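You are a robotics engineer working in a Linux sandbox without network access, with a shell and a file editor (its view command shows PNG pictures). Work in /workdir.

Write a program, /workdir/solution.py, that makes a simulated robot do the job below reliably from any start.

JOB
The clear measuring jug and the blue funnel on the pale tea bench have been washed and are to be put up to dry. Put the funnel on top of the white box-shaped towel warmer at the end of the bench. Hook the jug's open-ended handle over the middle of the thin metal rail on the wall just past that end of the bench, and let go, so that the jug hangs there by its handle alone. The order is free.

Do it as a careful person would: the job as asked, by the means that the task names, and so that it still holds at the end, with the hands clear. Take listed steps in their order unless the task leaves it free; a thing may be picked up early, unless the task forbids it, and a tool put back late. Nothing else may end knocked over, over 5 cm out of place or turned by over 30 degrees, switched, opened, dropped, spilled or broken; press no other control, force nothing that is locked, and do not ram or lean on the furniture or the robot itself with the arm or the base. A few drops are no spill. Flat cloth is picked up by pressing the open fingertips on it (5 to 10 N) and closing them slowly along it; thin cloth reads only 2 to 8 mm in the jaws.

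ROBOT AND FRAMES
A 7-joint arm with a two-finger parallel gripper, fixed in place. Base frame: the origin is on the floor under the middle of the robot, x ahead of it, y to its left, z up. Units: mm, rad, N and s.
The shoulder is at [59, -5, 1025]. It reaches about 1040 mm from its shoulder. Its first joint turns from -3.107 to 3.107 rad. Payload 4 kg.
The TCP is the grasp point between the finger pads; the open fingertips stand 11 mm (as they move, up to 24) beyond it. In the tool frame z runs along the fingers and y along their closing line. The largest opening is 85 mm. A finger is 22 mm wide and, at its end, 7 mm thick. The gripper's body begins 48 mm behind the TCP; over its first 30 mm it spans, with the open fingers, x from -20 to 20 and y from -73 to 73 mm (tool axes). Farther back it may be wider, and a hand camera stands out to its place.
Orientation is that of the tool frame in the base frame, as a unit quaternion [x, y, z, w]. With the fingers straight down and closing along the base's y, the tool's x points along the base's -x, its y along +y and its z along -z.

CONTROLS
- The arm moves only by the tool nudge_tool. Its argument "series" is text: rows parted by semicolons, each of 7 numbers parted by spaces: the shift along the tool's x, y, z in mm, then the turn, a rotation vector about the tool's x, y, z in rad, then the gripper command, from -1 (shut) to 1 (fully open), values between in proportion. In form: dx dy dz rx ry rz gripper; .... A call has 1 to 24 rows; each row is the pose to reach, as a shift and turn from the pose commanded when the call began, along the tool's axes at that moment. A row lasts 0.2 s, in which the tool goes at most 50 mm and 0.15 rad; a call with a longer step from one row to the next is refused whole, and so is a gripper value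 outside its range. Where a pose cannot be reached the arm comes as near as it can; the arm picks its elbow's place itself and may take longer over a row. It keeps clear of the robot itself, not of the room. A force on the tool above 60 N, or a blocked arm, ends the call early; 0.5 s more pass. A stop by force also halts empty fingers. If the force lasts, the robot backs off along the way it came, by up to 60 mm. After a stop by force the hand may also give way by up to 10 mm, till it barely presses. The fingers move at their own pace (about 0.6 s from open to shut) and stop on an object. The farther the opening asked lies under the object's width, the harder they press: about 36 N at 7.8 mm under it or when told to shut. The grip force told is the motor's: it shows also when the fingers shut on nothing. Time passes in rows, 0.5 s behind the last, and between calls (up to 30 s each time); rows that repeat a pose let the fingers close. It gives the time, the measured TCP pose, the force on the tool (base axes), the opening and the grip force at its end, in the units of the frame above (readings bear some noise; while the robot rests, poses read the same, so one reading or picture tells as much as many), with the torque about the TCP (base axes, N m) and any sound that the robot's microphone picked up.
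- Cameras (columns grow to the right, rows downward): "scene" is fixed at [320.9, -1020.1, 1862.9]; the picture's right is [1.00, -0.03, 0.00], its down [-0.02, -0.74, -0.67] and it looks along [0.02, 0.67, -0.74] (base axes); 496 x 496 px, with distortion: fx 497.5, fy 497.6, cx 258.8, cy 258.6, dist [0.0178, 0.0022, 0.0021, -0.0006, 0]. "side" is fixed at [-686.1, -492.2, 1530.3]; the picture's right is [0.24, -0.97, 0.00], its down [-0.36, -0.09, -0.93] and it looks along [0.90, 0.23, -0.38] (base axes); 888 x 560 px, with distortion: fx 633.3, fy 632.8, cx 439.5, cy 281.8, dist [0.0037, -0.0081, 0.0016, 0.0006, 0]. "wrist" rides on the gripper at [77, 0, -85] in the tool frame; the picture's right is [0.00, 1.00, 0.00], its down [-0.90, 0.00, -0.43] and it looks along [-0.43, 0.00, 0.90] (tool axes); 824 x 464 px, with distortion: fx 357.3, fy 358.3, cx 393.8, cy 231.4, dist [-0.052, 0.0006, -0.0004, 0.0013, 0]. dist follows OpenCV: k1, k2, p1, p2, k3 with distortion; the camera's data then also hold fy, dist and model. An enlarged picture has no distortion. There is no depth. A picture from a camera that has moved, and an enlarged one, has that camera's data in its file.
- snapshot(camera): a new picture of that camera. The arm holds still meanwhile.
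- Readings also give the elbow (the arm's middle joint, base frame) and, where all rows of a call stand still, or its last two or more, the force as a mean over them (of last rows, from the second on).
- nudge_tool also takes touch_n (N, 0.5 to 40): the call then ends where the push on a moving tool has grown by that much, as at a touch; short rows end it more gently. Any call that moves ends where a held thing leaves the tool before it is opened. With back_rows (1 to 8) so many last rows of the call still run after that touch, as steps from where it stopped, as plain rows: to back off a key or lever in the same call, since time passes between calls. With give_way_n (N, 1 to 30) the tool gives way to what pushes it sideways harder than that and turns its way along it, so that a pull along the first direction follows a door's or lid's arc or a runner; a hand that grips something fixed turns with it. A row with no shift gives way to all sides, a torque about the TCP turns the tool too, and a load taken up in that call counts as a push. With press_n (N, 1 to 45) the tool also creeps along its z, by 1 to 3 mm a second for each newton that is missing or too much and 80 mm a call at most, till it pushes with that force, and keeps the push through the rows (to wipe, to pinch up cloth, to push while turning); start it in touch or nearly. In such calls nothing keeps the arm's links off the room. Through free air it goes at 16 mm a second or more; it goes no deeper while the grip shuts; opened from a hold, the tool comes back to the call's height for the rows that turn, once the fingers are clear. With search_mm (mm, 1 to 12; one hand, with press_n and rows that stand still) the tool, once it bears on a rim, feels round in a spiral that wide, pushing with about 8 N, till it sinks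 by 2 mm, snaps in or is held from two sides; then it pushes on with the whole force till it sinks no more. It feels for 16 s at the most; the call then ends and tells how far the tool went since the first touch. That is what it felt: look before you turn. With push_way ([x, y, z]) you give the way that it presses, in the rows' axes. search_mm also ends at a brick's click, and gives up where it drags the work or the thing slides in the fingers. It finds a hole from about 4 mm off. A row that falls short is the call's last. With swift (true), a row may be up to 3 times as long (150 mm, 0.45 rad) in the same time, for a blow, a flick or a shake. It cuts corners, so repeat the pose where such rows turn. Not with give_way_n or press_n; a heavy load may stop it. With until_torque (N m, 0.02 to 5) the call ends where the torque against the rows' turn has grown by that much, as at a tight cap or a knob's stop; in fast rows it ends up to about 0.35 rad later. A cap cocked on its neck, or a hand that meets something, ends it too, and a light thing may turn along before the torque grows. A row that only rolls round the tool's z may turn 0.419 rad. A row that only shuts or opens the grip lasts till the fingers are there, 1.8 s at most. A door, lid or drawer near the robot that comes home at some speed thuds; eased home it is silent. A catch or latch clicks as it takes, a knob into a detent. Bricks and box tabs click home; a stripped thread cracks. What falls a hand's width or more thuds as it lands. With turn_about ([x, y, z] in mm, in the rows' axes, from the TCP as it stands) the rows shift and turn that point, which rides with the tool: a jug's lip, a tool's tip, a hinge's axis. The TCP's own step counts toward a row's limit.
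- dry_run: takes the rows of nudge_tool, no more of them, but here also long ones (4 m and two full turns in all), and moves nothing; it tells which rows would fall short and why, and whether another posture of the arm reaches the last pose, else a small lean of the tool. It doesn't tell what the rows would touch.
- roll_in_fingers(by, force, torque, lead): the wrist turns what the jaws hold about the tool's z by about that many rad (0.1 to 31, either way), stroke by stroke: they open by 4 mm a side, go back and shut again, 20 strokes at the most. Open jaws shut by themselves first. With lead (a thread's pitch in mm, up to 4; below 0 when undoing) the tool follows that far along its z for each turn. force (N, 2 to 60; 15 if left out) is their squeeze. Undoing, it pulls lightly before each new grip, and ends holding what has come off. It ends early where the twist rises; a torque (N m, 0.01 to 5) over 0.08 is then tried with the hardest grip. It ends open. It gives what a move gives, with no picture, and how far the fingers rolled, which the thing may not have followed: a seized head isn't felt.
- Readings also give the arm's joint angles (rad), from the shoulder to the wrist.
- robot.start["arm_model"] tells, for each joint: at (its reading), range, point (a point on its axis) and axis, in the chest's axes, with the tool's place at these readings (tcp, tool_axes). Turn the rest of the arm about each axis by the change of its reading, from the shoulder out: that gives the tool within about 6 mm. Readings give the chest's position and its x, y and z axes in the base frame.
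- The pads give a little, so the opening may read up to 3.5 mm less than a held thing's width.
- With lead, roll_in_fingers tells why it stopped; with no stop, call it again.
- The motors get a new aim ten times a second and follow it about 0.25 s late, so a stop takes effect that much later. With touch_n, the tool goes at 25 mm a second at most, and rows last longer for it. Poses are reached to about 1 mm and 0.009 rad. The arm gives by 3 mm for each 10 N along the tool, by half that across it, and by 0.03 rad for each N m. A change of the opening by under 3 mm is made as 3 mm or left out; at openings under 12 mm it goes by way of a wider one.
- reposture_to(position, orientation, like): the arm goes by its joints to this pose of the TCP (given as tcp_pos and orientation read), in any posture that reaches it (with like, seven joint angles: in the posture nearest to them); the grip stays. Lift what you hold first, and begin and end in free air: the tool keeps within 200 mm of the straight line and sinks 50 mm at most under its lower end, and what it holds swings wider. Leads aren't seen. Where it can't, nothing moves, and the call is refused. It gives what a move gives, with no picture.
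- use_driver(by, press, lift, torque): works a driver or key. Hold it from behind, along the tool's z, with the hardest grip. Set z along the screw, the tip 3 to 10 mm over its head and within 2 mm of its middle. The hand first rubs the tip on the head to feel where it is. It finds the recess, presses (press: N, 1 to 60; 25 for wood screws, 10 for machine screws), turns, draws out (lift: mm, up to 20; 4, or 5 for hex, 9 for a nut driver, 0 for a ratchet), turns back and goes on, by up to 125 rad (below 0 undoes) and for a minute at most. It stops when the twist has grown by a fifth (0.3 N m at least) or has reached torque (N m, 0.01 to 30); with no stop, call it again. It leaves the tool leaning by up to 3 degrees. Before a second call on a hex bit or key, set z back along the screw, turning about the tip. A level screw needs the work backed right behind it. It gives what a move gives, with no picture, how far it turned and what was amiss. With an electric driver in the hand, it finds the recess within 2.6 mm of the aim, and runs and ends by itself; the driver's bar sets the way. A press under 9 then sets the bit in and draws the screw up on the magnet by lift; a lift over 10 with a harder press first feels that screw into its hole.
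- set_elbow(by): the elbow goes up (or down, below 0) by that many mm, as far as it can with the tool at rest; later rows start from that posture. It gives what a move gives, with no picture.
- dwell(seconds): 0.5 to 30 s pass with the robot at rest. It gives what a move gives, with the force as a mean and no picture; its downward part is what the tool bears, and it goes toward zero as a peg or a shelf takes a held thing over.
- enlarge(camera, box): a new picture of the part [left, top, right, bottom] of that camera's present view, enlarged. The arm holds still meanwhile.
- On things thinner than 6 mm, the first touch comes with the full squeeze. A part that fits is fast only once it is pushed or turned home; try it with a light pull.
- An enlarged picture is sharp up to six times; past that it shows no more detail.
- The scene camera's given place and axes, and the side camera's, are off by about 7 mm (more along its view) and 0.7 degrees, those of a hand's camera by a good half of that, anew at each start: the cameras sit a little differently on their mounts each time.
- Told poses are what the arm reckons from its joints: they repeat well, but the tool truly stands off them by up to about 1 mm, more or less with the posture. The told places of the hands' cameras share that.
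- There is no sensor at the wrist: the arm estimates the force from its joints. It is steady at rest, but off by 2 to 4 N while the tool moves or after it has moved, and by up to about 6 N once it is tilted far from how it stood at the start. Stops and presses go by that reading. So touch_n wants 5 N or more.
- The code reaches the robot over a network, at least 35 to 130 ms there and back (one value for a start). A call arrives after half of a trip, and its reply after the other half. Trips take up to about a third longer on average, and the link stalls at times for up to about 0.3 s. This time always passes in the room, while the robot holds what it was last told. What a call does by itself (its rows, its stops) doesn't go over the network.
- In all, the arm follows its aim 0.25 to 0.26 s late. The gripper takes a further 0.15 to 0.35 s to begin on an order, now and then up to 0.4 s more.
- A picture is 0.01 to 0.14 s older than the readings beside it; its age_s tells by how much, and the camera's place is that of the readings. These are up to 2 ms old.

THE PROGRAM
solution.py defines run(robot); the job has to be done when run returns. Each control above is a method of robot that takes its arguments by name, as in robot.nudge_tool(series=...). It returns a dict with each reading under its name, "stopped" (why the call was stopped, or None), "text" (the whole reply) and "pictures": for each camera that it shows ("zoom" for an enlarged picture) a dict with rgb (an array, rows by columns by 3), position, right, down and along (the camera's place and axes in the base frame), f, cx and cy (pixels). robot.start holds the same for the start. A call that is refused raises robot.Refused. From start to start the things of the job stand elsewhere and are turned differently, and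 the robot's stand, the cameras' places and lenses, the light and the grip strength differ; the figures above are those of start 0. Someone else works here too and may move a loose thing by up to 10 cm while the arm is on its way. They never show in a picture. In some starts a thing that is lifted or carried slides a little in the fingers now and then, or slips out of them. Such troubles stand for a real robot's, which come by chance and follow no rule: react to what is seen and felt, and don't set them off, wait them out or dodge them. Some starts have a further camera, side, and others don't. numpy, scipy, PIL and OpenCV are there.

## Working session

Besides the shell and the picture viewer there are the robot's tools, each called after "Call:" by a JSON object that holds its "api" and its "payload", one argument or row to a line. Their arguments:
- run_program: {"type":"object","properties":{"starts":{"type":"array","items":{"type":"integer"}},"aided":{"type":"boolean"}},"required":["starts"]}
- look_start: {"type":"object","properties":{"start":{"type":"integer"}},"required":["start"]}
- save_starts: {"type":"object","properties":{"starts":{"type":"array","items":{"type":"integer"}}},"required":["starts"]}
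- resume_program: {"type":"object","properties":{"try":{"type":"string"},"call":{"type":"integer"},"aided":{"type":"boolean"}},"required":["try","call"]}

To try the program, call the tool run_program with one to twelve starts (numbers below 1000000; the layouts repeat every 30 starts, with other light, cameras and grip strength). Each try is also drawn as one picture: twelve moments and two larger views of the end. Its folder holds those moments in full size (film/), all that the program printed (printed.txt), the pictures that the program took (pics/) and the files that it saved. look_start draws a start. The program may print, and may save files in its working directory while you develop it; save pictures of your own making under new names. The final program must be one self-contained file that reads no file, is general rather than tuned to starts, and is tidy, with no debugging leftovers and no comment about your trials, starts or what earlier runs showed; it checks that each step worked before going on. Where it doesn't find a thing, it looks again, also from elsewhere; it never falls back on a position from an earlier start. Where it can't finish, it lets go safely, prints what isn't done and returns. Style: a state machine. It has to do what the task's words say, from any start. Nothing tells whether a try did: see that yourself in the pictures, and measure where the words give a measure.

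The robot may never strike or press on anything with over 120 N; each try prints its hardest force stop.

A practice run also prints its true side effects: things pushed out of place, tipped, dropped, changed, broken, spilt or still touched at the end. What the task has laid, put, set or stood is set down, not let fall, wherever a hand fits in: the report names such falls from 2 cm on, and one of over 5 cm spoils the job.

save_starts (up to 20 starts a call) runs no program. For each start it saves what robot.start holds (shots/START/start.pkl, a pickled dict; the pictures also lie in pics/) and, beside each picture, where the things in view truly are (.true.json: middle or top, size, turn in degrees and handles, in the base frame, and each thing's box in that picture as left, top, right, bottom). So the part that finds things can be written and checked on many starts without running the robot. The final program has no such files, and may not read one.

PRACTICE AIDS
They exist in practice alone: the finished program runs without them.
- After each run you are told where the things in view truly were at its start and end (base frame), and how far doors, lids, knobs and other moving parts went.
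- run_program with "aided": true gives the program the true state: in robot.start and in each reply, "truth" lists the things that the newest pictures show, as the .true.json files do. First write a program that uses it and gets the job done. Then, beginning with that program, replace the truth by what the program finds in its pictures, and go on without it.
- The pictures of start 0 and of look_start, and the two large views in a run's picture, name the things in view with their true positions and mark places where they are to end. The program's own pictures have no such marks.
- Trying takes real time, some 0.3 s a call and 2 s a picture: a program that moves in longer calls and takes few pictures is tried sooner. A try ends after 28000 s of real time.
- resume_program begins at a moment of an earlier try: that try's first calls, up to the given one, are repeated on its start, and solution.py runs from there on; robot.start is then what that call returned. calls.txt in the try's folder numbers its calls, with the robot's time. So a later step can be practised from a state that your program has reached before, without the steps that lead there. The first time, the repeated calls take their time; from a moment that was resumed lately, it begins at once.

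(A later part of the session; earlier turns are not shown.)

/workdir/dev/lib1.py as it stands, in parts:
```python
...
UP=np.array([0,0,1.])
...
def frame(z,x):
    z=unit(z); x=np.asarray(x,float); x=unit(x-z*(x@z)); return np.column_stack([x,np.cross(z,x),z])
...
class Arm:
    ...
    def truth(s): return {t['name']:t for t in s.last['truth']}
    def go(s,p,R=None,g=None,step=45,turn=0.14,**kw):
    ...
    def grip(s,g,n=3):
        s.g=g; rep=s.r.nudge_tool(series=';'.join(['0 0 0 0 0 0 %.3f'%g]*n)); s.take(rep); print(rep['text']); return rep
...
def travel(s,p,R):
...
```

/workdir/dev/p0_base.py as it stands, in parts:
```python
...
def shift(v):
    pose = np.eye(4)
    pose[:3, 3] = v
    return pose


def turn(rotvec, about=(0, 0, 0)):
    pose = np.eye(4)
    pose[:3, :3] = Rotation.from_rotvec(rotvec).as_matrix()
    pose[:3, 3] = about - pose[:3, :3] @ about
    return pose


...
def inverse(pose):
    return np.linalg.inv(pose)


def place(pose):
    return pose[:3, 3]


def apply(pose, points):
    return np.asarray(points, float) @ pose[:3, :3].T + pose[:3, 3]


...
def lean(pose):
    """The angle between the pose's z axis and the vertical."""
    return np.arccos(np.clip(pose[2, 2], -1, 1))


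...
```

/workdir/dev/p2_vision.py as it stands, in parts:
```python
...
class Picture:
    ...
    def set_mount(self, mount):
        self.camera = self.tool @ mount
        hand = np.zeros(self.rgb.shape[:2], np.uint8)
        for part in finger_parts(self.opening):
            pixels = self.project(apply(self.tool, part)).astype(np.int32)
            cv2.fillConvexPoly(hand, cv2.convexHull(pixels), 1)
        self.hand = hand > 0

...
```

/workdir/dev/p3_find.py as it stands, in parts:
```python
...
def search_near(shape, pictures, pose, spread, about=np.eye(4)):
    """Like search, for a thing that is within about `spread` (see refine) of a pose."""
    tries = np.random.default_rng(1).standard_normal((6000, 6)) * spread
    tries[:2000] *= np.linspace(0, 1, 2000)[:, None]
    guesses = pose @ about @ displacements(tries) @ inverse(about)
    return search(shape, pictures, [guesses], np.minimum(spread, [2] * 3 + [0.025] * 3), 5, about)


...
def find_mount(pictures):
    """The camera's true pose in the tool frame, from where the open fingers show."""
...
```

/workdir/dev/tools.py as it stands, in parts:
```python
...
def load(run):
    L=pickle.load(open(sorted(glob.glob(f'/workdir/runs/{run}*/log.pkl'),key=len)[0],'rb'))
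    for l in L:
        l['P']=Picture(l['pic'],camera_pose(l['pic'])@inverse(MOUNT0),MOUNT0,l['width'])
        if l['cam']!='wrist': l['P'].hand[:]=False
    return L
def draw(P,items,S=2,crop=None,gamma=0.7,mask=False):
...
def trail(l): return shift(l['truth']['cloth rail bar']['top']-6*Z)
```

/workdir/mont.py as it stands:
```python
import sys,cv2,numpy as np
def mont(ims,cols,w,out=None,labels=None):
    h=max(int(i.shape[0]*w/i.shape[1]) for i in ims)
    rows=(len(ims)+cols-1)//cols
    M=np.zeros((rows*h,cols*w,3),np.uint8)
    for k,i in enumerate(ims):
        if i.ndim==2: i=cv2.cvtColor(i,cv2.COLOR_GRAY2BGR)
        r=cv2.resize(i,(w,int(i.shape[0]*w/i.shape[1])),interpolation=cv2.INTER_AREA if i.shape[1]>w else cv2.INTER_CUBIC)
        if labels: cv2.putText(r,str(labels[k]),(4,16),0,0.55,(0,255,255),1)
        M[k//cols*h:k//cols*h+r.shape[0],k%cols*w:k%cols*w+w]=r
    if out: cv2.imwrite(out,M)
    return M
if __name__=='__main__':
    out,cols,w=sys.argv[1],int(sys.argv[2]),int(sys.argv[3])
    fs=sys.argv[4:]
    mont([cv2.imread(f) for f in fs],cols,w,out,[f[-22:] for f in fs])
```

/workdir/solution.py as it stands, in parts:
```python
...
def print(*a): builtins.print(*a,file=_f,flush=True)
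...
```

View /workdir/pics/m1.png

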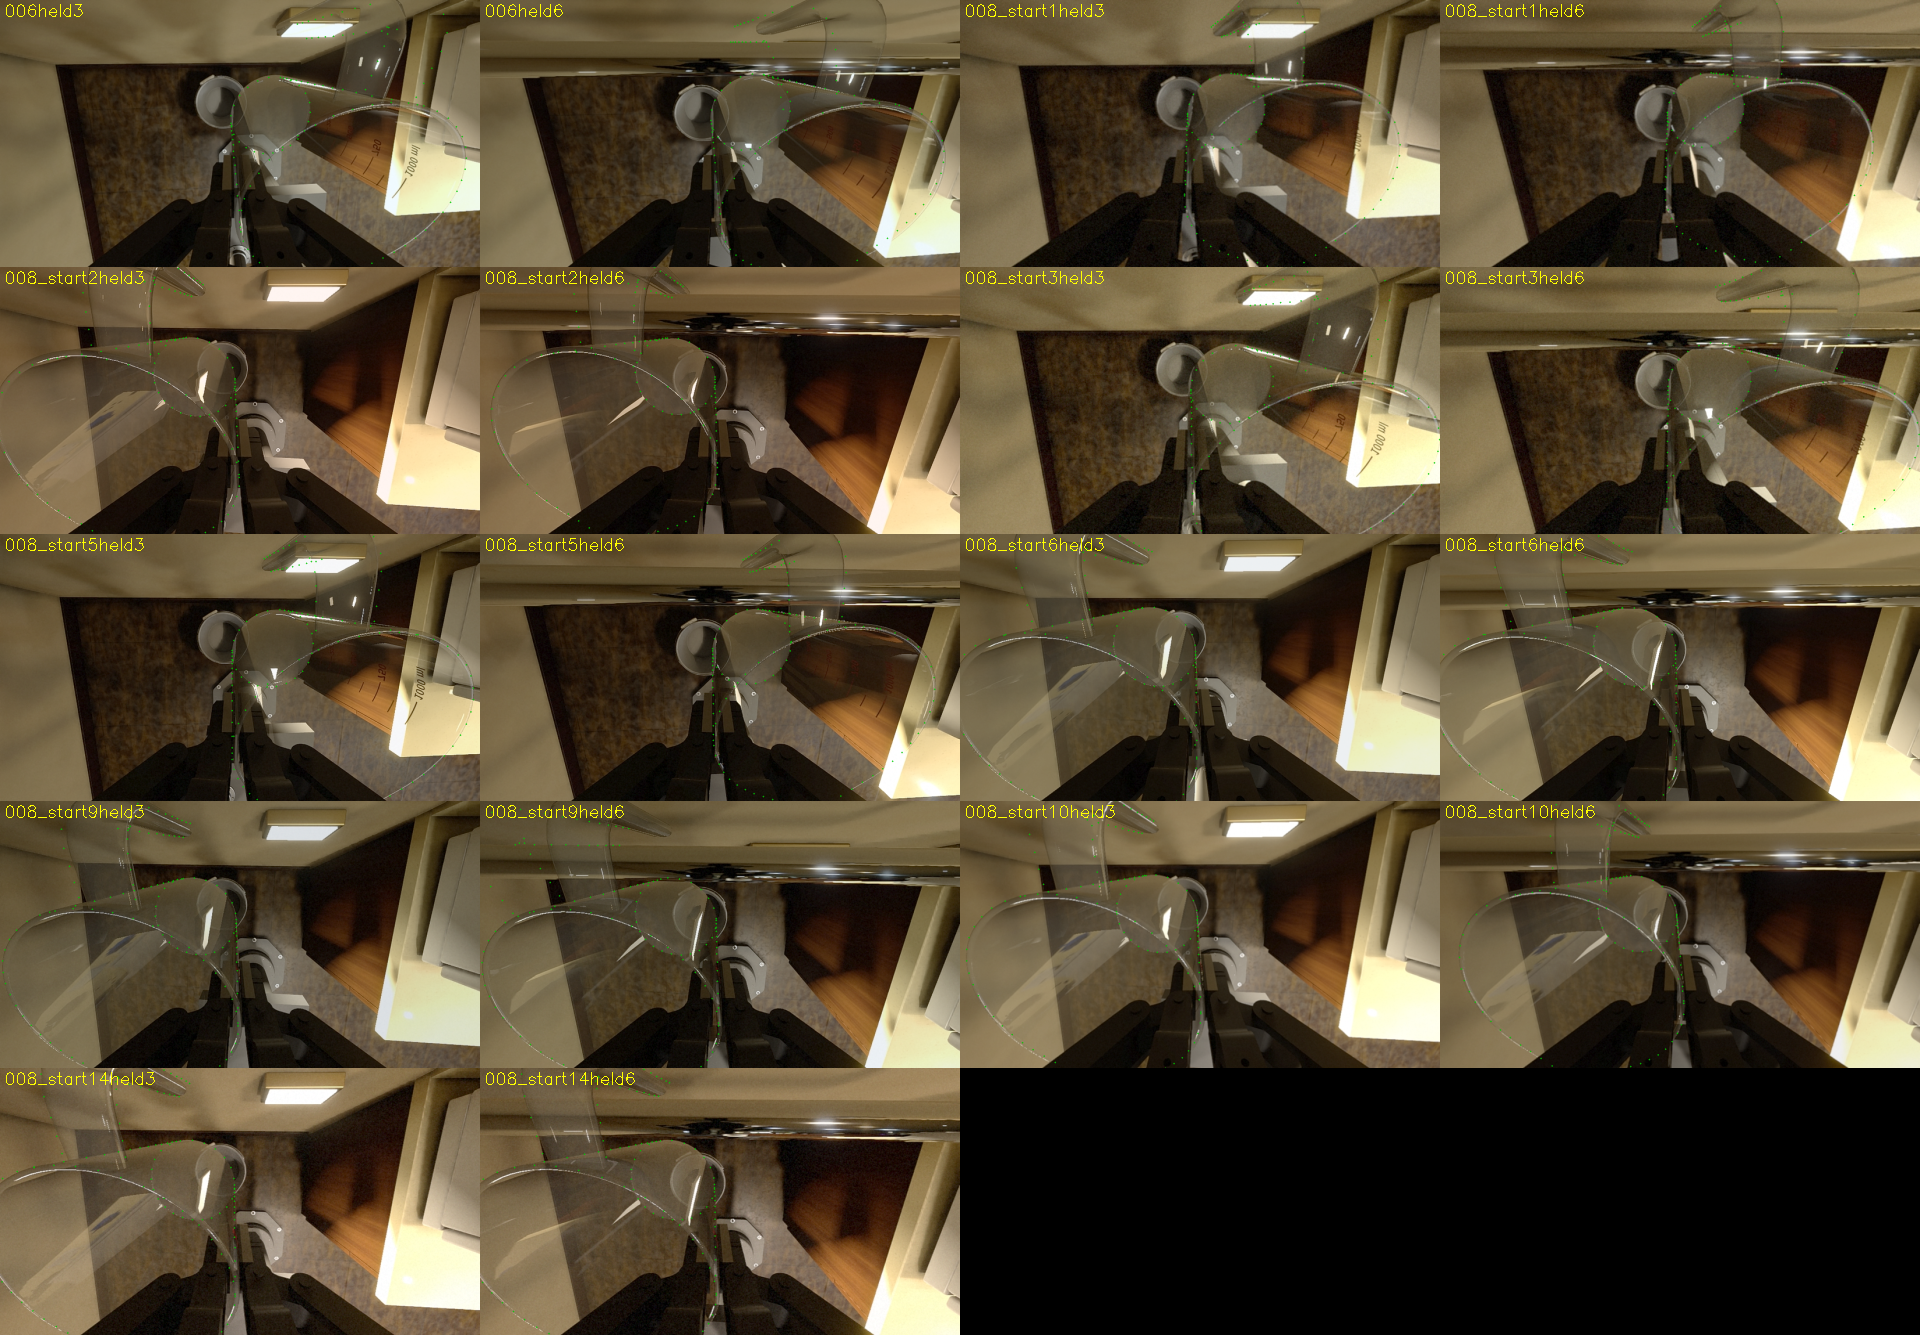

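```bash
cd /workdir/dev; grep -h "^away\|^hung\|^back\|^touch" ../runs/008_start{1,3,6,14}/dbg.txt | head -20; cat > t6.py <<'EOF'
from tools import *
runs=['008_start%d'%s for s in(1,2,3,5,6,9,10,14)]
ims=[];labs=[]
for r in runs:
    L=load(r); B={}
    for l in L: B[l['tag']]=l
    Ps=[l['P'] for l in L[:4]]
    m,s=find_mount(Ps); print(r,s,[l['tag'] for l in L][-4:])
    for l in L: l['P'].set_mount(m)
    R=trail(L[0]); J0=R@turn(-JUG_HANG_TILT*Y)@shift(-JUG_HOOK)
    for tags in(['rel2'],['hung'],['rel2','hung'],['rail1','rail2'],['rail1']):
        PP=[B[t]['P'] for t in tags]; l=B[tags[0]]
        J,s=search_near(jug_shape,PP,J0,(2,10,2,.05,.06,.1),shift(JUG_HOOK))
        tr=l['truth']['measuring jug']; h=np.array(tr['handles'][0])
        print('  ',tags,'%.2f'%s,'rail in jug',place(inverse(J)@R).round(1),round(lean(J)/DEG,1),tr['tilt'],'handle in fit',apply(inverse(J),h).round(1),'tip',apply(inverse(R)@J,[94,0,30]).round(0))
        if len(tags)==2 and tags[0]=='rel2' and len(ims)<8:
            for P in PP: ims.append(draw(P,[(jug_shape,J)],1)); labs.append(r)
mont(ims,2,800,'/workdir/pics/m1.png',labs)
EOF
python t6.py
```

```text
touch JUG [575.0, 154.0, 1017.0] 12.0 11 [[651.0, 170.0, 1038.0]] in tool [14. 50. 68.] [93. 34. 59.]
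back JUG [602.0, 161.0, 997.0] 10.0 41 [[657.0, 170.0, 1055.0]] in tool [ 38.  42. 172.] [102.  36. 124.]
away JUG [602.0, 161.0, 997.0] 10.0 41 [[657.0, 170.0, 1055.0]] in tool [ 90.  38. 221.] [154.  32. 173.]
touch JUG [576.0, 153.0, 1017.0] 2.0 11 [[654.0, 156.0, 1039.0]] in tool [15. 52. 54.] [96. 49. 46.]
back JUG [601.0, 154.0, 998.0] 5.0 41 [[656.0, 158.0, 1056.0]] in tool [ 37.  50. 156.] [101.  50. 108.]
away JUG [601.0, 154.0, 998.0] 5.0 41 [[656.0, 158.0, 1056.0]] in tool [ 90.  47. 205.] [154.  46. 157.]
touch JUG [628.0, 95.0, 1014.0] -3.0 14 [[704.0, 92.0, 1040.0]] in tool [ 17. -50.  52.] [ 97. -48.  40.]
back JUG [651.0, 93.0, 998.0] -2.0 41 [[706.0, 91.0, 1056.0]] in tool [ 37. -46. 150.] [101. -47. 103.]
away JUG [651.0, 93.0, 998.0] -2.0 41 [[706.0, 91.0, 1056.0]] in tool [ 89. -44. 201.] [153. -45. 153.]
touch JUG [627.0, 147.0, 1016.0] -2.0 12 [[704.0, 144.0, 1040.0]] in tool [ 16. -52.  53.] [ 96. -50.  43.]
back JUG [651.0, 146.0, 998.0] -4.0 42 [[706.0, 142.0, 1057.0]] in tool [ 35. -49. 156.] [100. -49. 107.]
away JUG [651.0, 146.0, 998.0] -4.0 42 [[706.0, 142.0, 1057.0]] in tool [ 88. -48. 205.] [153. -47. 156.]
008_start1 0.7657352941176471 ['held4', 'held6', 'rel2', 'hung']
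   ['rel2'] 0.35 rail in jug [ 81.5 -11.  119.9] 41.0 41 handle in fit [94.3  0.5 79. ] tip [ 64.  28. -59.]
   ['hung'] 0.31 rail in jug [ 83.8  -8.1 120.4] 42.2 41 handle in fit [95.4  3.7 79.3] tip [ 65.  25. -60.]
   ['rel2', 'hung'] 0.30 rail in jug [ 82.3 -10.4 119.2] 41.8 41 handle in fit [94.7  0.7 78. ] tip [ 63.  28. -58.]
   ['rail1', 'rail2'] 0.08 rail in jug [ 72.8  13.4 124. ] 33.0 0 handle in fit [-311.9 -521.4  142.1] tip [ 68. -16. -67.]
   ['rail1'] 0.08 rail in jug [ 85.9  13.5 127.4] 37.5 0 handle in fit [-494.7 -296.2  162.5] tip [ 69. -14. -69.]
008_start2 0.8461484593837536 ['held4', 'held6', 'rel2', 'hung']
   ['rel2'] 0.39 rail in jug [ 82.6  11.2 122.5] 41.5 41 handle in fit [95.6 -1.3 80.8] tip [ 64. -30. -61.]
   ['hung'] 0.34 rail in jug [ 83.3   6.6 124.1] 42.1 41 handle in fit [94.8 -7.2 82.4] tip [ 67. -25. -62.]
   ['rel2', 'hung'] 0.35 rail in jug [ 80.3  12.  120.9] 41.7 41 handle in fit [93.1 -0.6 79.2] tip [ 65. -31. -58.]
   ['rail1', 'rail2'] 0.11 rail in jug [ 67.7  -3.3 117.3] 30.5 0 handle in fit [-605.7 -523.3  233. ] tip [ 64.  18. -62.]
   ['rail1'] 0.06 rail in jug [ 82.5  10.5 125.7] 37.3 0 handle in fit [-617.3 -485.4  165.5] tip [ 68. -16. -67.]
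008_start3 0.8046988795518207 ['held4', 'held6', 'rel2', 'hung']
   ['rel2'] 0.33 rail in jug [ 83.2  -2.6 117.5] 41.4 41 handle in fit [93.7  1.6 80.1] tip [ 65.  11. -58.]
   ['hung'] 0.49 rail in jug [ 82.6  -3.4 118.2] 41.8 41 handle in fit [92.9  0.9 80.7] tip [ 66.  11. -58.]
   ['rel2', 'hung'] 0.40 rail in jug [ 81.8  -3.8 116.8] 41.5 41 handle in fit [92.3  0.4 79.4] tip [ 66.  12. -57.]
   ['rail1', 'rail2'] 0.07 rail in jug [ 76.8  24.6 120.4] 34.8 0 handle in fit [-378.4 -456.7  117.5] tip [ 65. -32. -62.]
   ['rail1'] 0.09 rail in jug [ 84.5   8.9 125.5] 35.8 0 handle in fit [-505.5 -292.4  127.6] tip [ 65. -14. -70.]
008_start5 0.8346218487394957 ['held4', 'held6', 'rel2', 'hung']
   ['rel2'] 0.37 rail in jug [ 80.9 -13.6 123.2] 41.4 41 handle in fit [94.3  1.5 79.6] tip [ 65.  33. -60.]
   ['hung'] 0.38 rail in jug [ 79.8 -13.7 122.9] 42.8 41 handle in fit [91.9  2.1 79.1] tip [ 68.  32. -58.]
   ['rel2', 'hung'] 0.35 rail in jug [ 79.1 -14.9 122.2] 41.7 41 handle in fit [92.3 -0.  78.5] tip [ 66.  35. -58.]
   ['rail1', 'rail2'] 0.11 rail in jug [ 68.8   3.6 117. ] 29.1 0 handle in fit [-439.3 -442.2  107.2] tip [ 64.   5. -64.]
   ['rail1'] 0.11 rail in jug [ 80.3  13.6 124.7] 32.9 0 handle in fit [-435.2 -420.3   70.3] tip [ 64. -18. -70.]
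008_start6 0.873326330532213 ['held4', 'held6', 'rel2', 'hung']
   ['rel2'] 0.39 rail in jug [ 86.5  -0.1 117.3] 41.7 41 handle in fit [96.5 -6.9 79.8] tip [ 63.  -5. -60.]
   ['hung'] 0.45 rail in jug [ 83.4   3.  118.5] 41.4 41 handle in fit [93.7 -3.4 81.1] tip [ 66.  -9. -59.]
   ['rel2', 'hung'] 0.39 rail in jug [ 83.5   3.3 115.3] 41.8 41 handle in fit [93.5 -3.4 77.9] tip [ 64.  -8. -56.]
   ['rail1', 'rail2'] 0.10 rail in jug [ 72.3 -15.9 118.9] 36.8 0 handle in fit [-168.  -764.9  211.9] tip [ 72.  16. -56.]
   ['rail1'] 0.06 rail in jug [ 83.9  14.1 124.6] 34.5 0 handle in fit [-485.2 -536.6  114.1] tip [ 64. -18. -70.]
008_start9 0.8227450980392157 ['held4', 'held6', 'rel2', 'hung']
   ['rel2'] 0.37 rail in jug [ 86.    0.1 120.4] 40.7 40 handle in fit [97.1 -3.7 81.7] tip [ 64.  -9. -63.]
   ['hung'] 0.46 rail in jug [ 81.5   2.7 118.5] 40.9 40 handle in fit [92.6 -0.8 79.7] tip [ 66. -12. -59.]
   ['rel2', 'hung'] 0.39 rail in jug [ 81.8   3.1 117.9] 41.1 40 handle in fit [92.7 -0.9 79.1] tip [ 66. -11. -58.]
   ['rail1', 'rail2'] 0.06 rail in jug [ 75.2  23.5 122.7] 33.9 0 handle in fit [-492.4 -551.   163. ] tip [ 67. -32. -64.]
   ['rail1'] 0.07 rail in jug [ 83.5   4.2 119.4] 34.4 0 handle in fit [-645.5 -329.8  223. ] tip [ 60.  -1. -67.]
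008_start10 0.7885084033613445 ['held4', 'held6', 'rel2', 'hung']
   ['rel2'] 0.37 rail in jug [ 82.3  11.  124.2] 41.5 41 handle in fit [95.6 -3.2 80.2] tip [ 65. -33. -62.]
   ['hung'] 0.34 rail in jug [ 81.7  10.4 123.3] 42.4 41 handle in fit [93.8 -4.9 79.4] tip [ 67. -30. -60.]
   ['rel2', 'hung'] 0.33 rail in jug [ 79.6  14.1 121.3] 42.0 41 handle in fit [92.7 -0.2 77.4] tip [ 65. -35. -57.]
   ['rail1', 'rail2'] 0.06 rail in jug [ 83.5  17.3 124.2] 35.1 0 handle in fit [-621.  -462.7  236.6] tip [ 67. -13. -68.]
   ['rail1'] 0.07 rail in jug [ 85.3  13.9 124.7] 37.2 0 handle in fit [-645.3 -436.2  179. ] tip [ 66. -20. -67.]
008_start14 0.8197268907563027 ['held4', 'held6', 'rel2', 'hung']
   ['rel2'] 0.35 rail in jug [ 84.3   4.3 116.5] 42.1 42 handle in fit [95.  -0.9 79.8] tip [ 65. -10. -58.]
   ['hung'] 0.45 rail in jug [ 82.6   3.8 116.9] 41.9 42 handle in fit [93.4 -1.4 80.2] tip [ 66. -10. -57.]
   ['rel2', 'hung'] 0.38 rail in jug [ 82.7   4.4 115.6] 42.1 42 handle in fit [93.4 -1.1 79. ] tip [ 65. -10. -56.]
   ['rail1', 'rail2'] 0.06 rail in jug [ 89.  -19.4 120.2] 43.9 0 handle in fit [-143.4 -683.8  151.4] tip [ 70.   6. -60.]
   ['rail1'] 0.07 rail in jug [ 81.8  13.8 123.6] 39.5 0 handle in fit [-471.6 -411.2  220.5] tip [ 72.  -6. -62.]
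```

View /workdir/pics/m1.png

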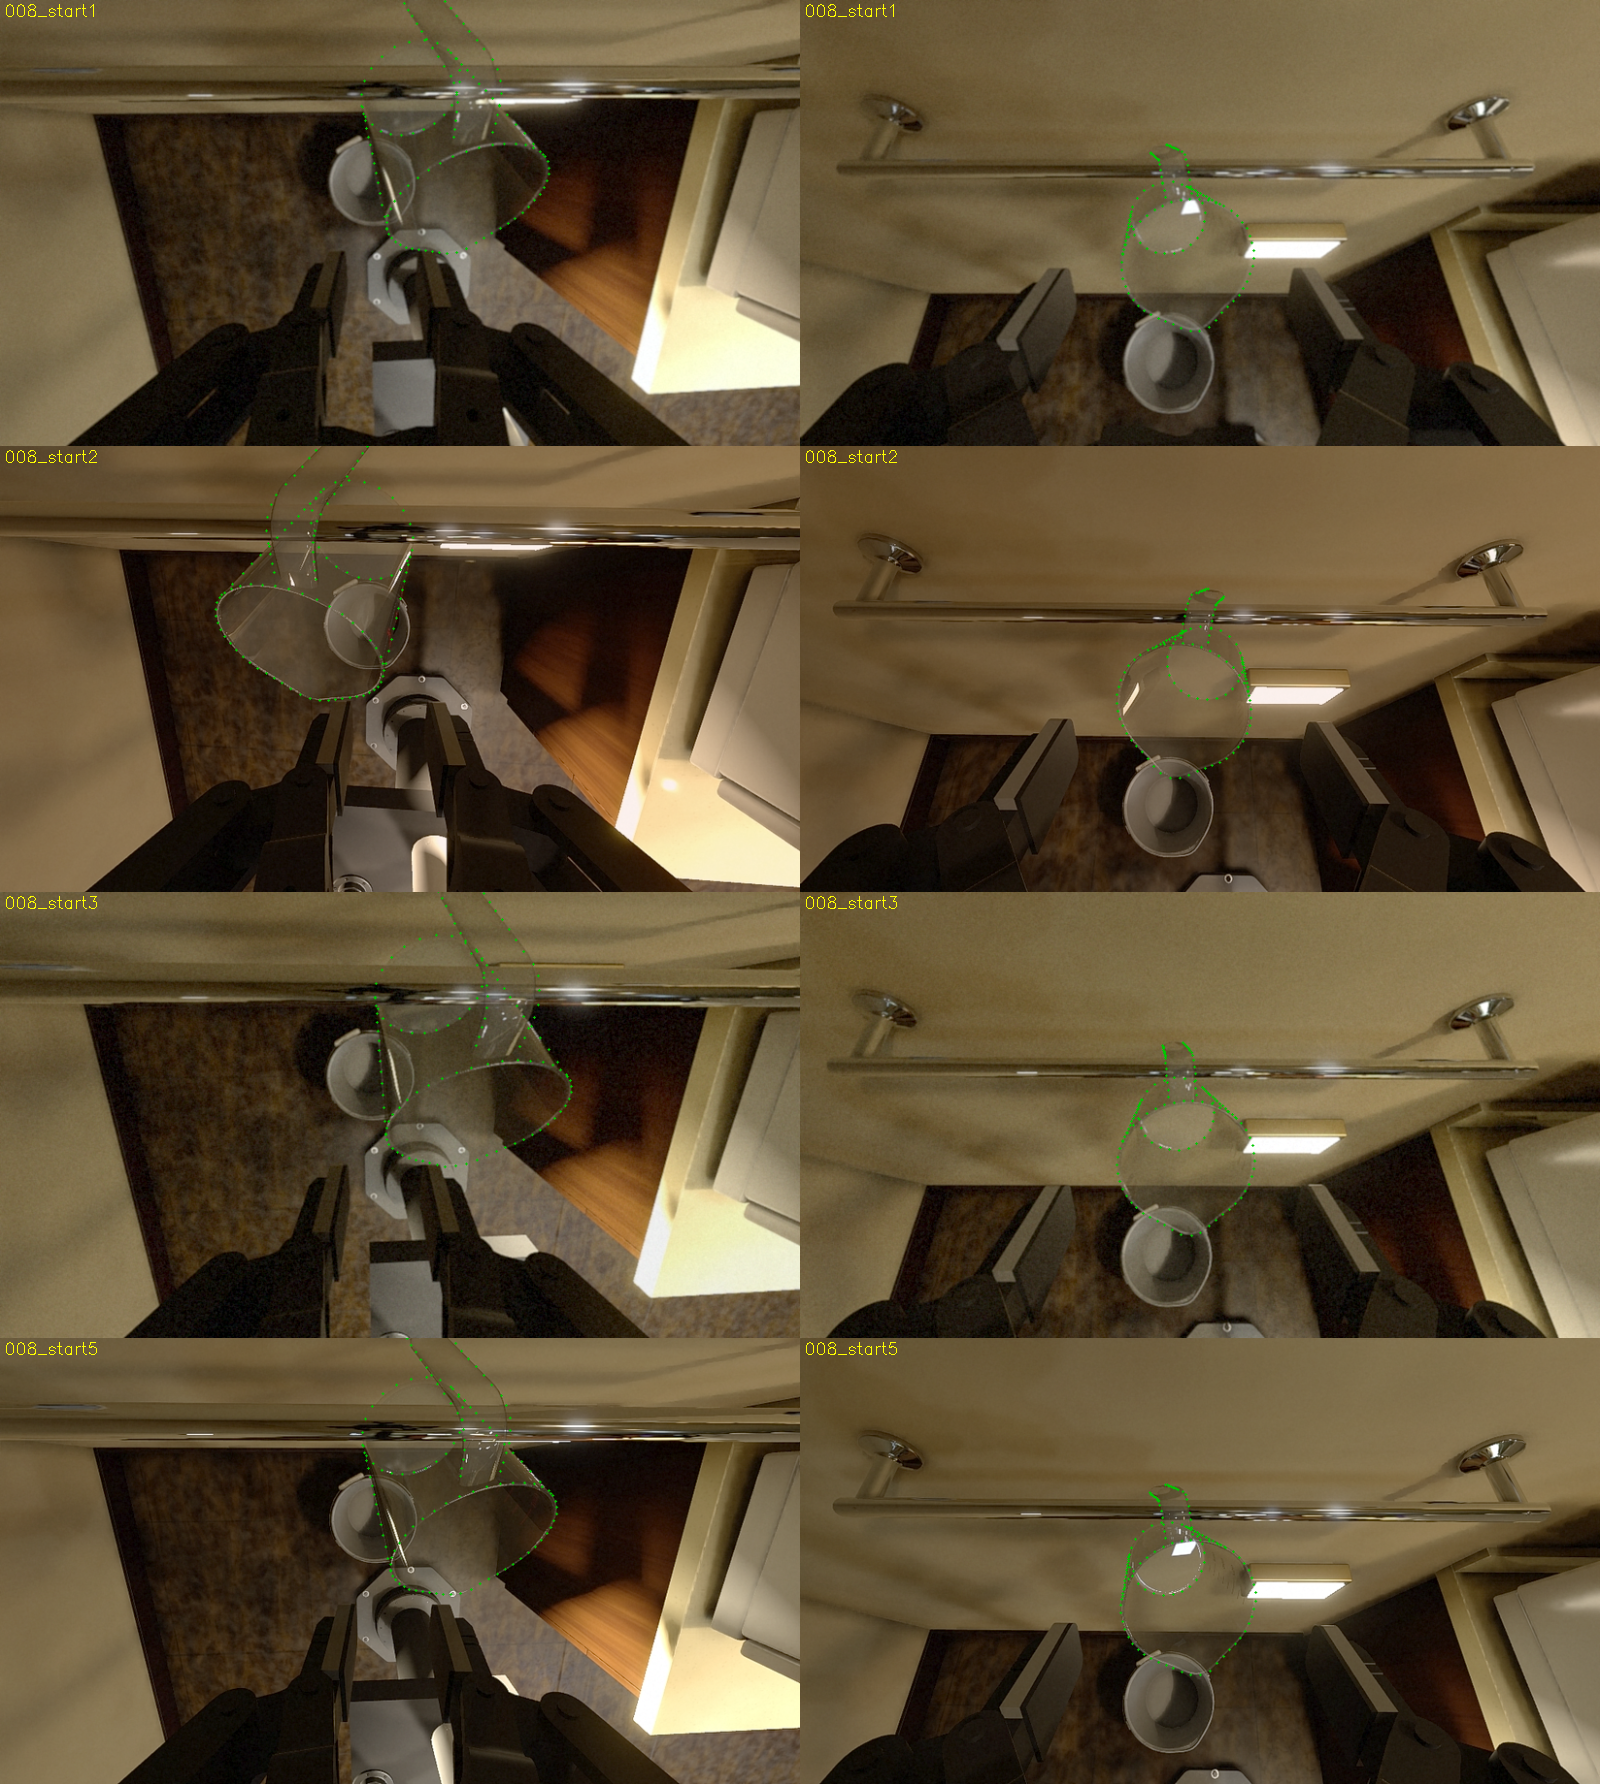

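```bash
cd /workdir; cp solution.py dev/aided_old.py; cat dev/lib1.py > solution.py; cat >> solution.py <<'EOF'
def run(robot):
    a=Arm(robot)
    T=a.truth(); rail=np.array(T['cloth rail bar']['top'])-[0,0,6]
    print(rail)
    a.go([370,a.p[1],a.p[2]+30]); a.grip(-1)
    R=frame([1,0,-0.6],UP)
    a.travel(rail+[-30,0,100],R)
    a.go(rail+[25,0,100],R,step=10,touch_n=6)
    a.go(rail+[90,0,100],R,step=2,touch_n=5)
    tip=a.p+a.R@[8,0,24]
    print('TIP',tip-rail,a.last['contact_force'])
    a.go(rail+[-30,0,100],R)
EOF
```

```text
(no output)
```

Call:
{"api": "run_program", "payload": {
  "starts": [0],
  "aided": true
}}

```text
start 0: the program ran to its end; ended at 15 s after 6 calls; force stops 0; side effects: none; picture: runs/009_start0/film.png
truly, at the start (base frame, mm): funnel middle [212.0, -642.0, 862.0], turned 134.0 degrees; towel warmer top top [442.0, -560.0, 1140.0], turned -90.0 degrees; measuring jug middle [187.0, -419.0, 872.0], turned 137.0 degrees; cloth rail bar top [574.0, 150.0, 1083.0], turned -90.0 degrees; light switch rocker middle [626.0, -190.0, 1343.0], turned to 7.0 degrees (shut -7.0, open 7.0)
truly, at the end (base frame, mm): funnel middle [212.0, -642.0, 862.0], turned 134.0 degrees; towel warmer top top [442.0, -560.0, 1140.0], turned -90.0 degrees; measuring jug middle [187.0, -419.0, 872.0], turned 137.0 degrees; cloth rail bar top [574.0, 150.0, 1083.0], turned -90.0 degrees; light switch rocker middle [626.0, -190.0, 1343.0], turned to 7.0 degrees (shut -7.0, open 7.0)
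truly, parts that move: light switch rocker turns from -7 (shut) to 7 (open) degrees: 7 at the start, 7 to 7 on the way, 7 at the end
[ 574.  150. 1077.]
go [ 370.   -43.  1159.3] -> [ 369.7  -42.5 1158.9] rot err 0.0 None [-0.194, 0.0, -0.052, 1.497, -0.002, 1.644, -2.998] [0.4, 1.3, -0.3] 85.3
clock: 3.2
tcp_pos: [369.7, -42.5, 1158.8]
orientation: [0.0, 1.0, 0.001, 0.0]
contact_force: [0.3, 1.4, -0.3]
mean force: [0.28, 1.35, -0.34]
moment: [-0.24, 0.09, -0.03]
grip_width: 0.0
finger_force: 25.4
joint angles: [-0.194, 0.0, -0.052, 1.497, -0.002, 1.644, -2.998]
elbow: [59.0, -5.1, 1446.1]
joints allow a turn about the tool's z of: [0.0, -5.934]
chest position: [0.1, 0.0, 1024.8]
chest axes: [[1.0, 0.0, 0.0], [0.0, 1.0, 0.0], [0.0, 0.0, 1.0]]
travel [ 544.  150. 1177.] -> [ 543.8  150.6 1176.3] rot err 0.003 None [ 0.6  -0.07  0.    1.99  1.11  0.57 -1.37] 0.0 [0.564, -0.07, -0.033, 1.991, 1.103, 0.569, -1.374] 0.0 dt 5.5
go [ 599.  150. 1177.] -> [ 598.8  149.2 1177.3] rot err 0.004 None [0.513, 0.04, 0.017, 1.881, 1.063, 0.487, -1.285] [0.6, 1.0, 1.0] 0.0
go [ 664.  150. 1177.] -> [ 613.7  149.7 1178.4] rot err 0.004 stopped in row 10: the force on the tool changed by as much as was asked; the commanded pose now lies on the row's line, as far along as the tool got [0.499, 0.07, 0.024, 1.847, 1.042, 0.471, -1.255] [-0.4, 1.3, 1.3] 0.0
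TIP [64.38461861 -0.37505079 95.86249409] [-0.4, 1.3, 1.3]
go [ 544.  150. 1177.] -> [ 544.4  149.7 1176.4] rot err 0.011 None [0.553, -0.072, -0.037, 2.0, 1.126, 0.553, -1.382] [-0.7, 1.1, 0.9] 0.0
```

View /workdir/start0/pics/000_scene.png

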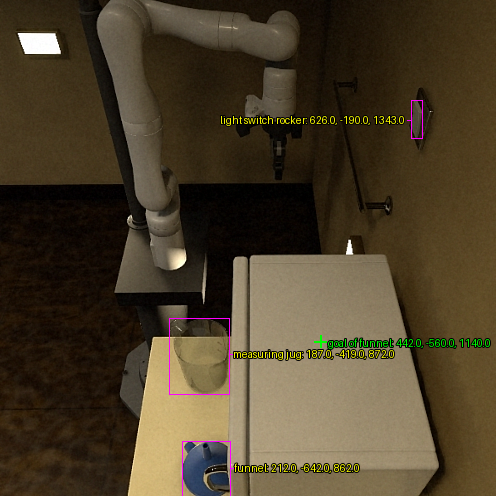

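```bash
cd /workdir; grep -h "JUG" runs/00[3-7]*/printed.txt | tail -40 | cut -c1-150; python - <<'EOF'
import pickle,numpy as np
for s in range(40):
    d=pickle.load(open(f'/workdir/shots/{s}/start.pkl','rb'))
    print(s,d['tcp_pos'],d['joint angles'],d['elbow'],d['orientation'],d['chest position'])
EOF
```

```text
start JUG [207.0, -390.0, 872.0] 24.0 0 [[281.0, -357.0, 880.0]] in tool [-215.  -80.  327.] [-229. -159.  312.]
top JUG [207.0, -390.0, 872.0] 24.0 0 [[281.0, -357.0, 880.0]] in tool [-34. -11. 192.] [-62. -85. 173.]
high JUG [207.0, -390.0, 872.0] 24.0 0 [[281.0, -357.0, 880.0]] in tool [ 13.  55. 254.] [ 94.  55. 246.]
pre JUG [207.0, -390.0, 872.0] 24.0 0 [[281.0, -357.0, 880.0]] in tool [ 12.  55. 184.] [ 93.  56. 176.]
hover JUG [207.0, -390.0, 872.0] 24.0 0 [[281.0, -357.0, 880.0]] in tool [ 13.  55. 115.] [ 94.  55. 107.]
at JUG [207.0, -390.0, 872.0] 24.0 0 [[281.0, -357.0, 880.0]] in tool [13. 55. 54.] [94. 55. 46.]
shut JUG [208.0, -386.0, 872.0] 26.0 0 [[280.0, -351.0, 880.0]] in tool [15. 51. 54.] [95. 48. 46.]
lift JUG [208.0, -386.0, 912.0] 27.0 1 [[280.0, -350.0, 919.0]] in tool [15. 52. 54.] [95. 49. 47.]
out JUG [175.0, -392.0, 1022.0] 27.0 1 [[247.0, -356.0, 1029.0]] in tool [14. 52. 54.] [95. 49. 47.]
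turned JUG [190.0, -393.0, 1092.0] -71.0 1 [[216.0, -469.0, 1099.0]] in tool [15. 52. 54.] [95. 49. 47.]
mid JUG [308.0, -243.0, 1261.0] -42.0 26 [[359.0, -290.0, 1303.0]] in tool [14. 52. 54.] [95. 49. 47.]
near JUG [449.0, 154.0, 1125.0] 3.0 15 [[525.0, 157.0, 1152.0]] in tool [14. 52. 54.] [94. 49. 47.]
above JUG [547.0, 152.0, 1137.0] 3.0 15 [[623.0, 156.0, 1164.0]] in tool [14. 52. 54.] [94. 48. 47.]
half JUG [565.0, 153.0, 1076.0] 3.0 12 [[642.0, 156.0, 1100.0]] in tool [15. 51. 54.] [95. 49. 47.]
down JUG [572.0, 154.0, 1035.0] 3.0 10 [[650.0, 158.0, 1056.0]] in tool [14. 52. 54.] [95. 49. 47.]
touch JUG [576.0, 153.0, 1017.0] 2.0 11 [[653.0, 156.0, 1039.0]] in tool [15. 52. 54.] [95. 49. 46.]
open JUG [600.0, 152.0, 997.0] 5.0 38 [[658.0, 157.0, 1052.0]] in tool [36. 51. 78.] [102.  49.  33.]
back JUG [600.0, 152.0, 997.0] 5.0 38 [[658.0, 157.0, 1052.0]] in tool [ 36.  51. 158.] [103.  48. 114.]
away JUG [600.0, 152.0, 997.0] 5.0 38 [[658.0, 157.0, 1052.0]] in tool [ 88.  49. 207.] [155.  46. 163.]
0 [371.0, -43.0, 1129.3] [-0.197, 0.002, -0.054, 1.592, -0.002, 1.55, -2.998] [59.0, -5.1, 1446.1] [0.0, 1.0, 0.001, 0.0] [0.1, 0.0, 1024.8]
1 [371.9, -35.5, 1129.1] [-0.094, -0.002, 0.023, 1.593, 0.0, 1.55, -3.025] [58.9, -5.0, 1446.2] [0.0, 1.0, 0.0, 0.0] [-0.2, -0.1, 1024.9]
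2 [371.2, -43.5, 1129.1] [-0.197, 0.002, -0.054, 1.592, 0.0, 1.55, -2.998] [58.8, -4.9, 1446.0] [0.0, 1.0, 0.0, 0.0] [0.0, -0.1, 1024.7]
3 [372.4, -32.9, 1129.2] [-0.093, -0.002, 0.017, 1.593, 0.0, 1.55, -3.032] [59.1, -4.9, 1446.0] [0.0, 1.0, 0.0, 0.0] [-0.1, -0.0, 1024.8]
4 [370.3, -50.3, 1128.8] [-0.159, 0.0, 0.005, 1.593, 0.0, 1.55, -2.974] [59.0, -5.1, 1446.1] [-0.001, 1.0, 0.0, -0.001] [-0.1, -0.2, 1024.9]
5 [491.1, -88.7, 1129.5] [-0.047, 0.302, 0.236, 1.234, -0.07, 1.613, -2.873] [186.1, -11.1, 1426.0] [0.001, 1.0, 0.0, 0.001] [-0.0, -0.1, 1024.8]
6 [370.4, -47.8, 1129.1] [1.108, 0.529, 2.026, 1.62, -0.48, 1.752, -2.251] [170.0, 188.0, 1385.1] [-0.002, 1.0, 0.001, 0.0] [0.0, -0.1, 1024.7]
7 [372.5, -31.2, 1129.4] [-2.264, -0.761, -1.002, 1.571, -0.675, 1.951, -2.014] [241.0, 230.9, 1326.0] [0.0, 1.0, 0.0, 0.0] [-0.1, 0.0, 1024.7]
8 [373.2, -13.8, 1129.5] [1.47, -0.175, 1.323, 1.621, 0.169, 1.564, 2.99] [62.9, -67.9, 1440.2] [0.0, 1.0, 0.0, 0.0] [0.1, -0.1, 1024.7]
9 [371.2, -41.5, 1129.3] [-0.195, 0.002, -0.059, 1.592, 0.0, 1.55, -3.005] [59.1, -5.1, 1445.9] [0.0, 1.0, 0.0, 0.0] [0.2, -0.1, 1024.8]
10 [371.6, -41.8, 1129.5] [-0.195, 0.002, -0.058, 1.59, 0.0, 1.55, -3.002] [58.9, -5.0, 1446.1] [0.0, 1.0, 0.0, 0.0] [0.1, -0.1, 1024.6]
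11 [484.4, -117.3, 1129.3] [0.045, 0.314, 0.478, 1.239, -0.143, 1.62, -2.737] [193.2, -0.1, 1424.1] [0.0, 1.0, 0.0, 0.0] [-0.0, 0.0, 1024.8]
12 [372.3, -40.6, 1129.1] [1.124, 0.545, 2.035, 1.618, -0.489, 1.759, -2.262] [169.9, 195.1, 1381.9] [-0.002, 1.0, -0.003, 0.0] [-0.1, 0.2, 1024.8]
13 [489.8, -94.4, 1129.8] [0.106, 0.314, 0.489, 1.241, -0.147, 1.621, -2.787] [193.2, 8.0, 1424.0] [0.0, 1.0, 0.0, 0.0] [-0.1, -0.0, 1024.8]
14 [498.7, -20.2, 983.3] [-0.796, 0.759, -1.374, 1.587, 0.75, 1.424, 2.499] [252.0, -210.9, 1334.0] [0.0, 1.0, 0.0, 0.0] [0.1, 0.0, 1024.6]
15 [371.4, -38.4, 1129.0] [-0.096, -0.002, 0.031, 1.593, 0.0, 1.55, -3.012] [59.1, -5.0, 1446.0] [-0.001, 1.0, 0.0, -0.001] [-0.1, -0.1, 1024.9]
16 [372.5, -39.3, 1130.0] [-2.155, -0.593, -1.154, 1.567, -0.552, 1.799, -2.203] [185.1, 205.0, 1370.1] [-0.003, 1.0, -0.002, 0.001] [-0.1, 0.0, 1024.9]
17 [372.2, -31.0, 1129.3] [1.136, 0.562, 2.051, 1.621, -0.504, 1.775, -2.269] [170.1, 201.0, 1377.8] [0.0, 1.0, 0.001, 0.0] [-0.2, 0.1, 1024.7]
18 [490.9, -88.0, 1129.5] [0.031, 0.305, 0.351, 1.237, -0.105, 1.616, -2.841] [189.0, -2.2, 1424.9] [0.0, 1.0, 0.0, 0.0] [-0.1, -0.1, 1024.9]
19 [371.7, -37.6, 1129.0] [-0.098, -0.002, 0.028, 1.593, 0.0, 1.55, -3.019] [58.9, -5.1, 1446.2] [0.001, 1.0, 0.0, -0.001] [0.0, -0.1, 1024.8]
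20 [492.8, -78.2, 1129.6] [0.143, 0.314, 0.487, 1.241, -0.145, 1.621, -2.827] [192.2, 12.8, 1424.0] [0.001, 1.0, 0.0, 0.0] [-0.3, -0.3, 1024.8]
21 [370.3, -47.9, 1129.1] [1.646, -0.436, 1.253, 1.62, 0.414, 1.658, 2.758] [83.0, -170.8, 1409.1] [0.0, 1.0, 0.0, 0.0] [0.1, 0.0, 1024.9]
22 [373.0, 11.8, 1129.3] [-1.019, 0.665, -1.97, 1.571, 0.625, 1.813, 2.271] [181.0, -225.0, 1359.9] [0.0, 1.0, 0.0, 0.0] [-0.0, 0.0, 1024.7]
23 [372.7, -34.6, 1129.4] [1.571, -0.309, 1.312, 1.62, 0.298, 1.599, 2.88] [69.9, -122.1, 1427.0] [0.001, 1.0, 0.0, 0.001] [-0.1, -0.0, 1024.8]
24 [374.5, -8.0, 1129.5] [-2.016, -0.532, -1.204, 1.569, -0.506, 1.754, -2.379] [146.1, 201.1, 1383.9] [0.0, 1.0, 0.001, 0.002] [-0.0, 0.0, 1024.9]
25 [371.7, -36.4, 1128.8] [-0.094, 0.0, 0.024, 1.595, 0.002, 1.55, -3.023] [59.0, -4.8, 1446.1] [0.0, 1.0, -0.001, -0.001] [0.0, -0.2, 1024.7]
26 [492.7, -77.0, 1129.3] [0.103, 0.309, 0.421, 1.239, -0.124, 1.618, -2.848] [190.0, 7.9, 1425.0] [0.0, 1.0, 0.0, 0.0] [0.0, -0.0, 1025.0]
27 [499.4, -3.2, 983.3] [0.819, 0.731, 1.477, 1.642, -0.735, 1.454, -2.409] [263.1, 201.1, 1334.0] [-0.001, 1.0, 0.0, 0.001] [-0.0, 0.1, 1024.6]
28 [373.3, -16.0, 1129.3] [1.915, -0.63, 1.126, 1.62, 0.578, 1.787, 2.405] [150.0, -225.9, 1368.0] [0.0, 1.0, -0.001, 0.0] [0.2, 0.1, 1024.8]
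29 [490.8, -89.0, 1129.2] [-0.047, 0.302, 0.237, 1.234, -0.07, 1.613, -2.871] [186.2, -10.9, 1425.9] [0.0, 1.0, 0.0, 0.0] [-0.1, -0.2, 1024.5]
30 [371.4, -43.5, 1129.1] [1.117, 0.538, 2.032, 1.62, -0.485, 1.756, -2.26] [170.0, 191.9, 1383.0] [0.0, 1.0, 0.0, 0.0] [-0.0, -0.1, 1024.7]
31 [372.1, -35.0, 1128.8] [-2.15, -0.599, -1.154, 1.569, -0.557, 1.805, -2.211] [185.0, 206.9, 1368.9] [0.0, 1.0, 0.0, -0.001] [0.2, -0.1, 1024.8]
32 [371.3, -43.8, 1129.5] [1.117, 0.536, 2.033, 1.62, -0.485, 1.758, -2.26] [170.0, 191.2, 1384.1] [0.0, 1.0, 0.0, 0.001] [0.1, -0.0, 1024.9]
33 [372.0, -33.6, 1129.4] [1.576, -0.312, 1.311, 1.621, 0.302, 1.602, 2.871] [71.0, -122.9, 1427.1] [0.001, 1.0, 0.0, 0.0] [0.1, -0.1, 1024.9]
34 [369.9, -50.8, 1129.1] [-0.168, 0.0, 0.0, 1.593, 0.0, 1.55, -2.976] [59.0, -5.1, 1446.0] [0.0, 1.0, 0.0, 0.0] [-0.1, 0.1, 1024.8]
35 [491.4, -88.7, 1129.5] [0.035, 0.305, 0.354, 1.237, -0.103, 1.614, -2.841] [188.9, -0.9, 1425.0] [0.0, 1.0, -0.001, 0.001] [-0.1, 0.1, 1024.7]
36 [370.4, -48.5, 1129.3] [-0.141, 0.0, 0.019, 1.593, 0.0, 1.55, -2.983] [59.0, -4.9, 1446.1] [0.0, 1.0, 0.0, 0.0] [-0.1, 0.0, 1025.0]
37 [372.6, -31.5, 1129.5] [-2.264, -0.761, -1.002, 1.571, -0.677, 1.951, -2.014] [241.9, 231.0, 1326.1] [0.0, 1.0, 0.0, 0.0] [-0.0, 0.1, 1024.7]
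38 [373.7, -14.5, 1129.5] [1.468, -0.173, 1.325, 1.621, 0.169, 1.562, 2.991] [63.1, -67.1, 1439.9] [0.001, 1.0, -0.001, 0.001] [0.1, -0.0, 1024.9]
39 [371.6, -41.6, 1129.3] [1.121, 0.541, 2.033, 1.62, -0.487, 1.759, -2.262] [169.9, 193.3, 1383.1] [0.0, 1.0, -0.001, 0.0] [0.0, -0.1, 1024.9]
```

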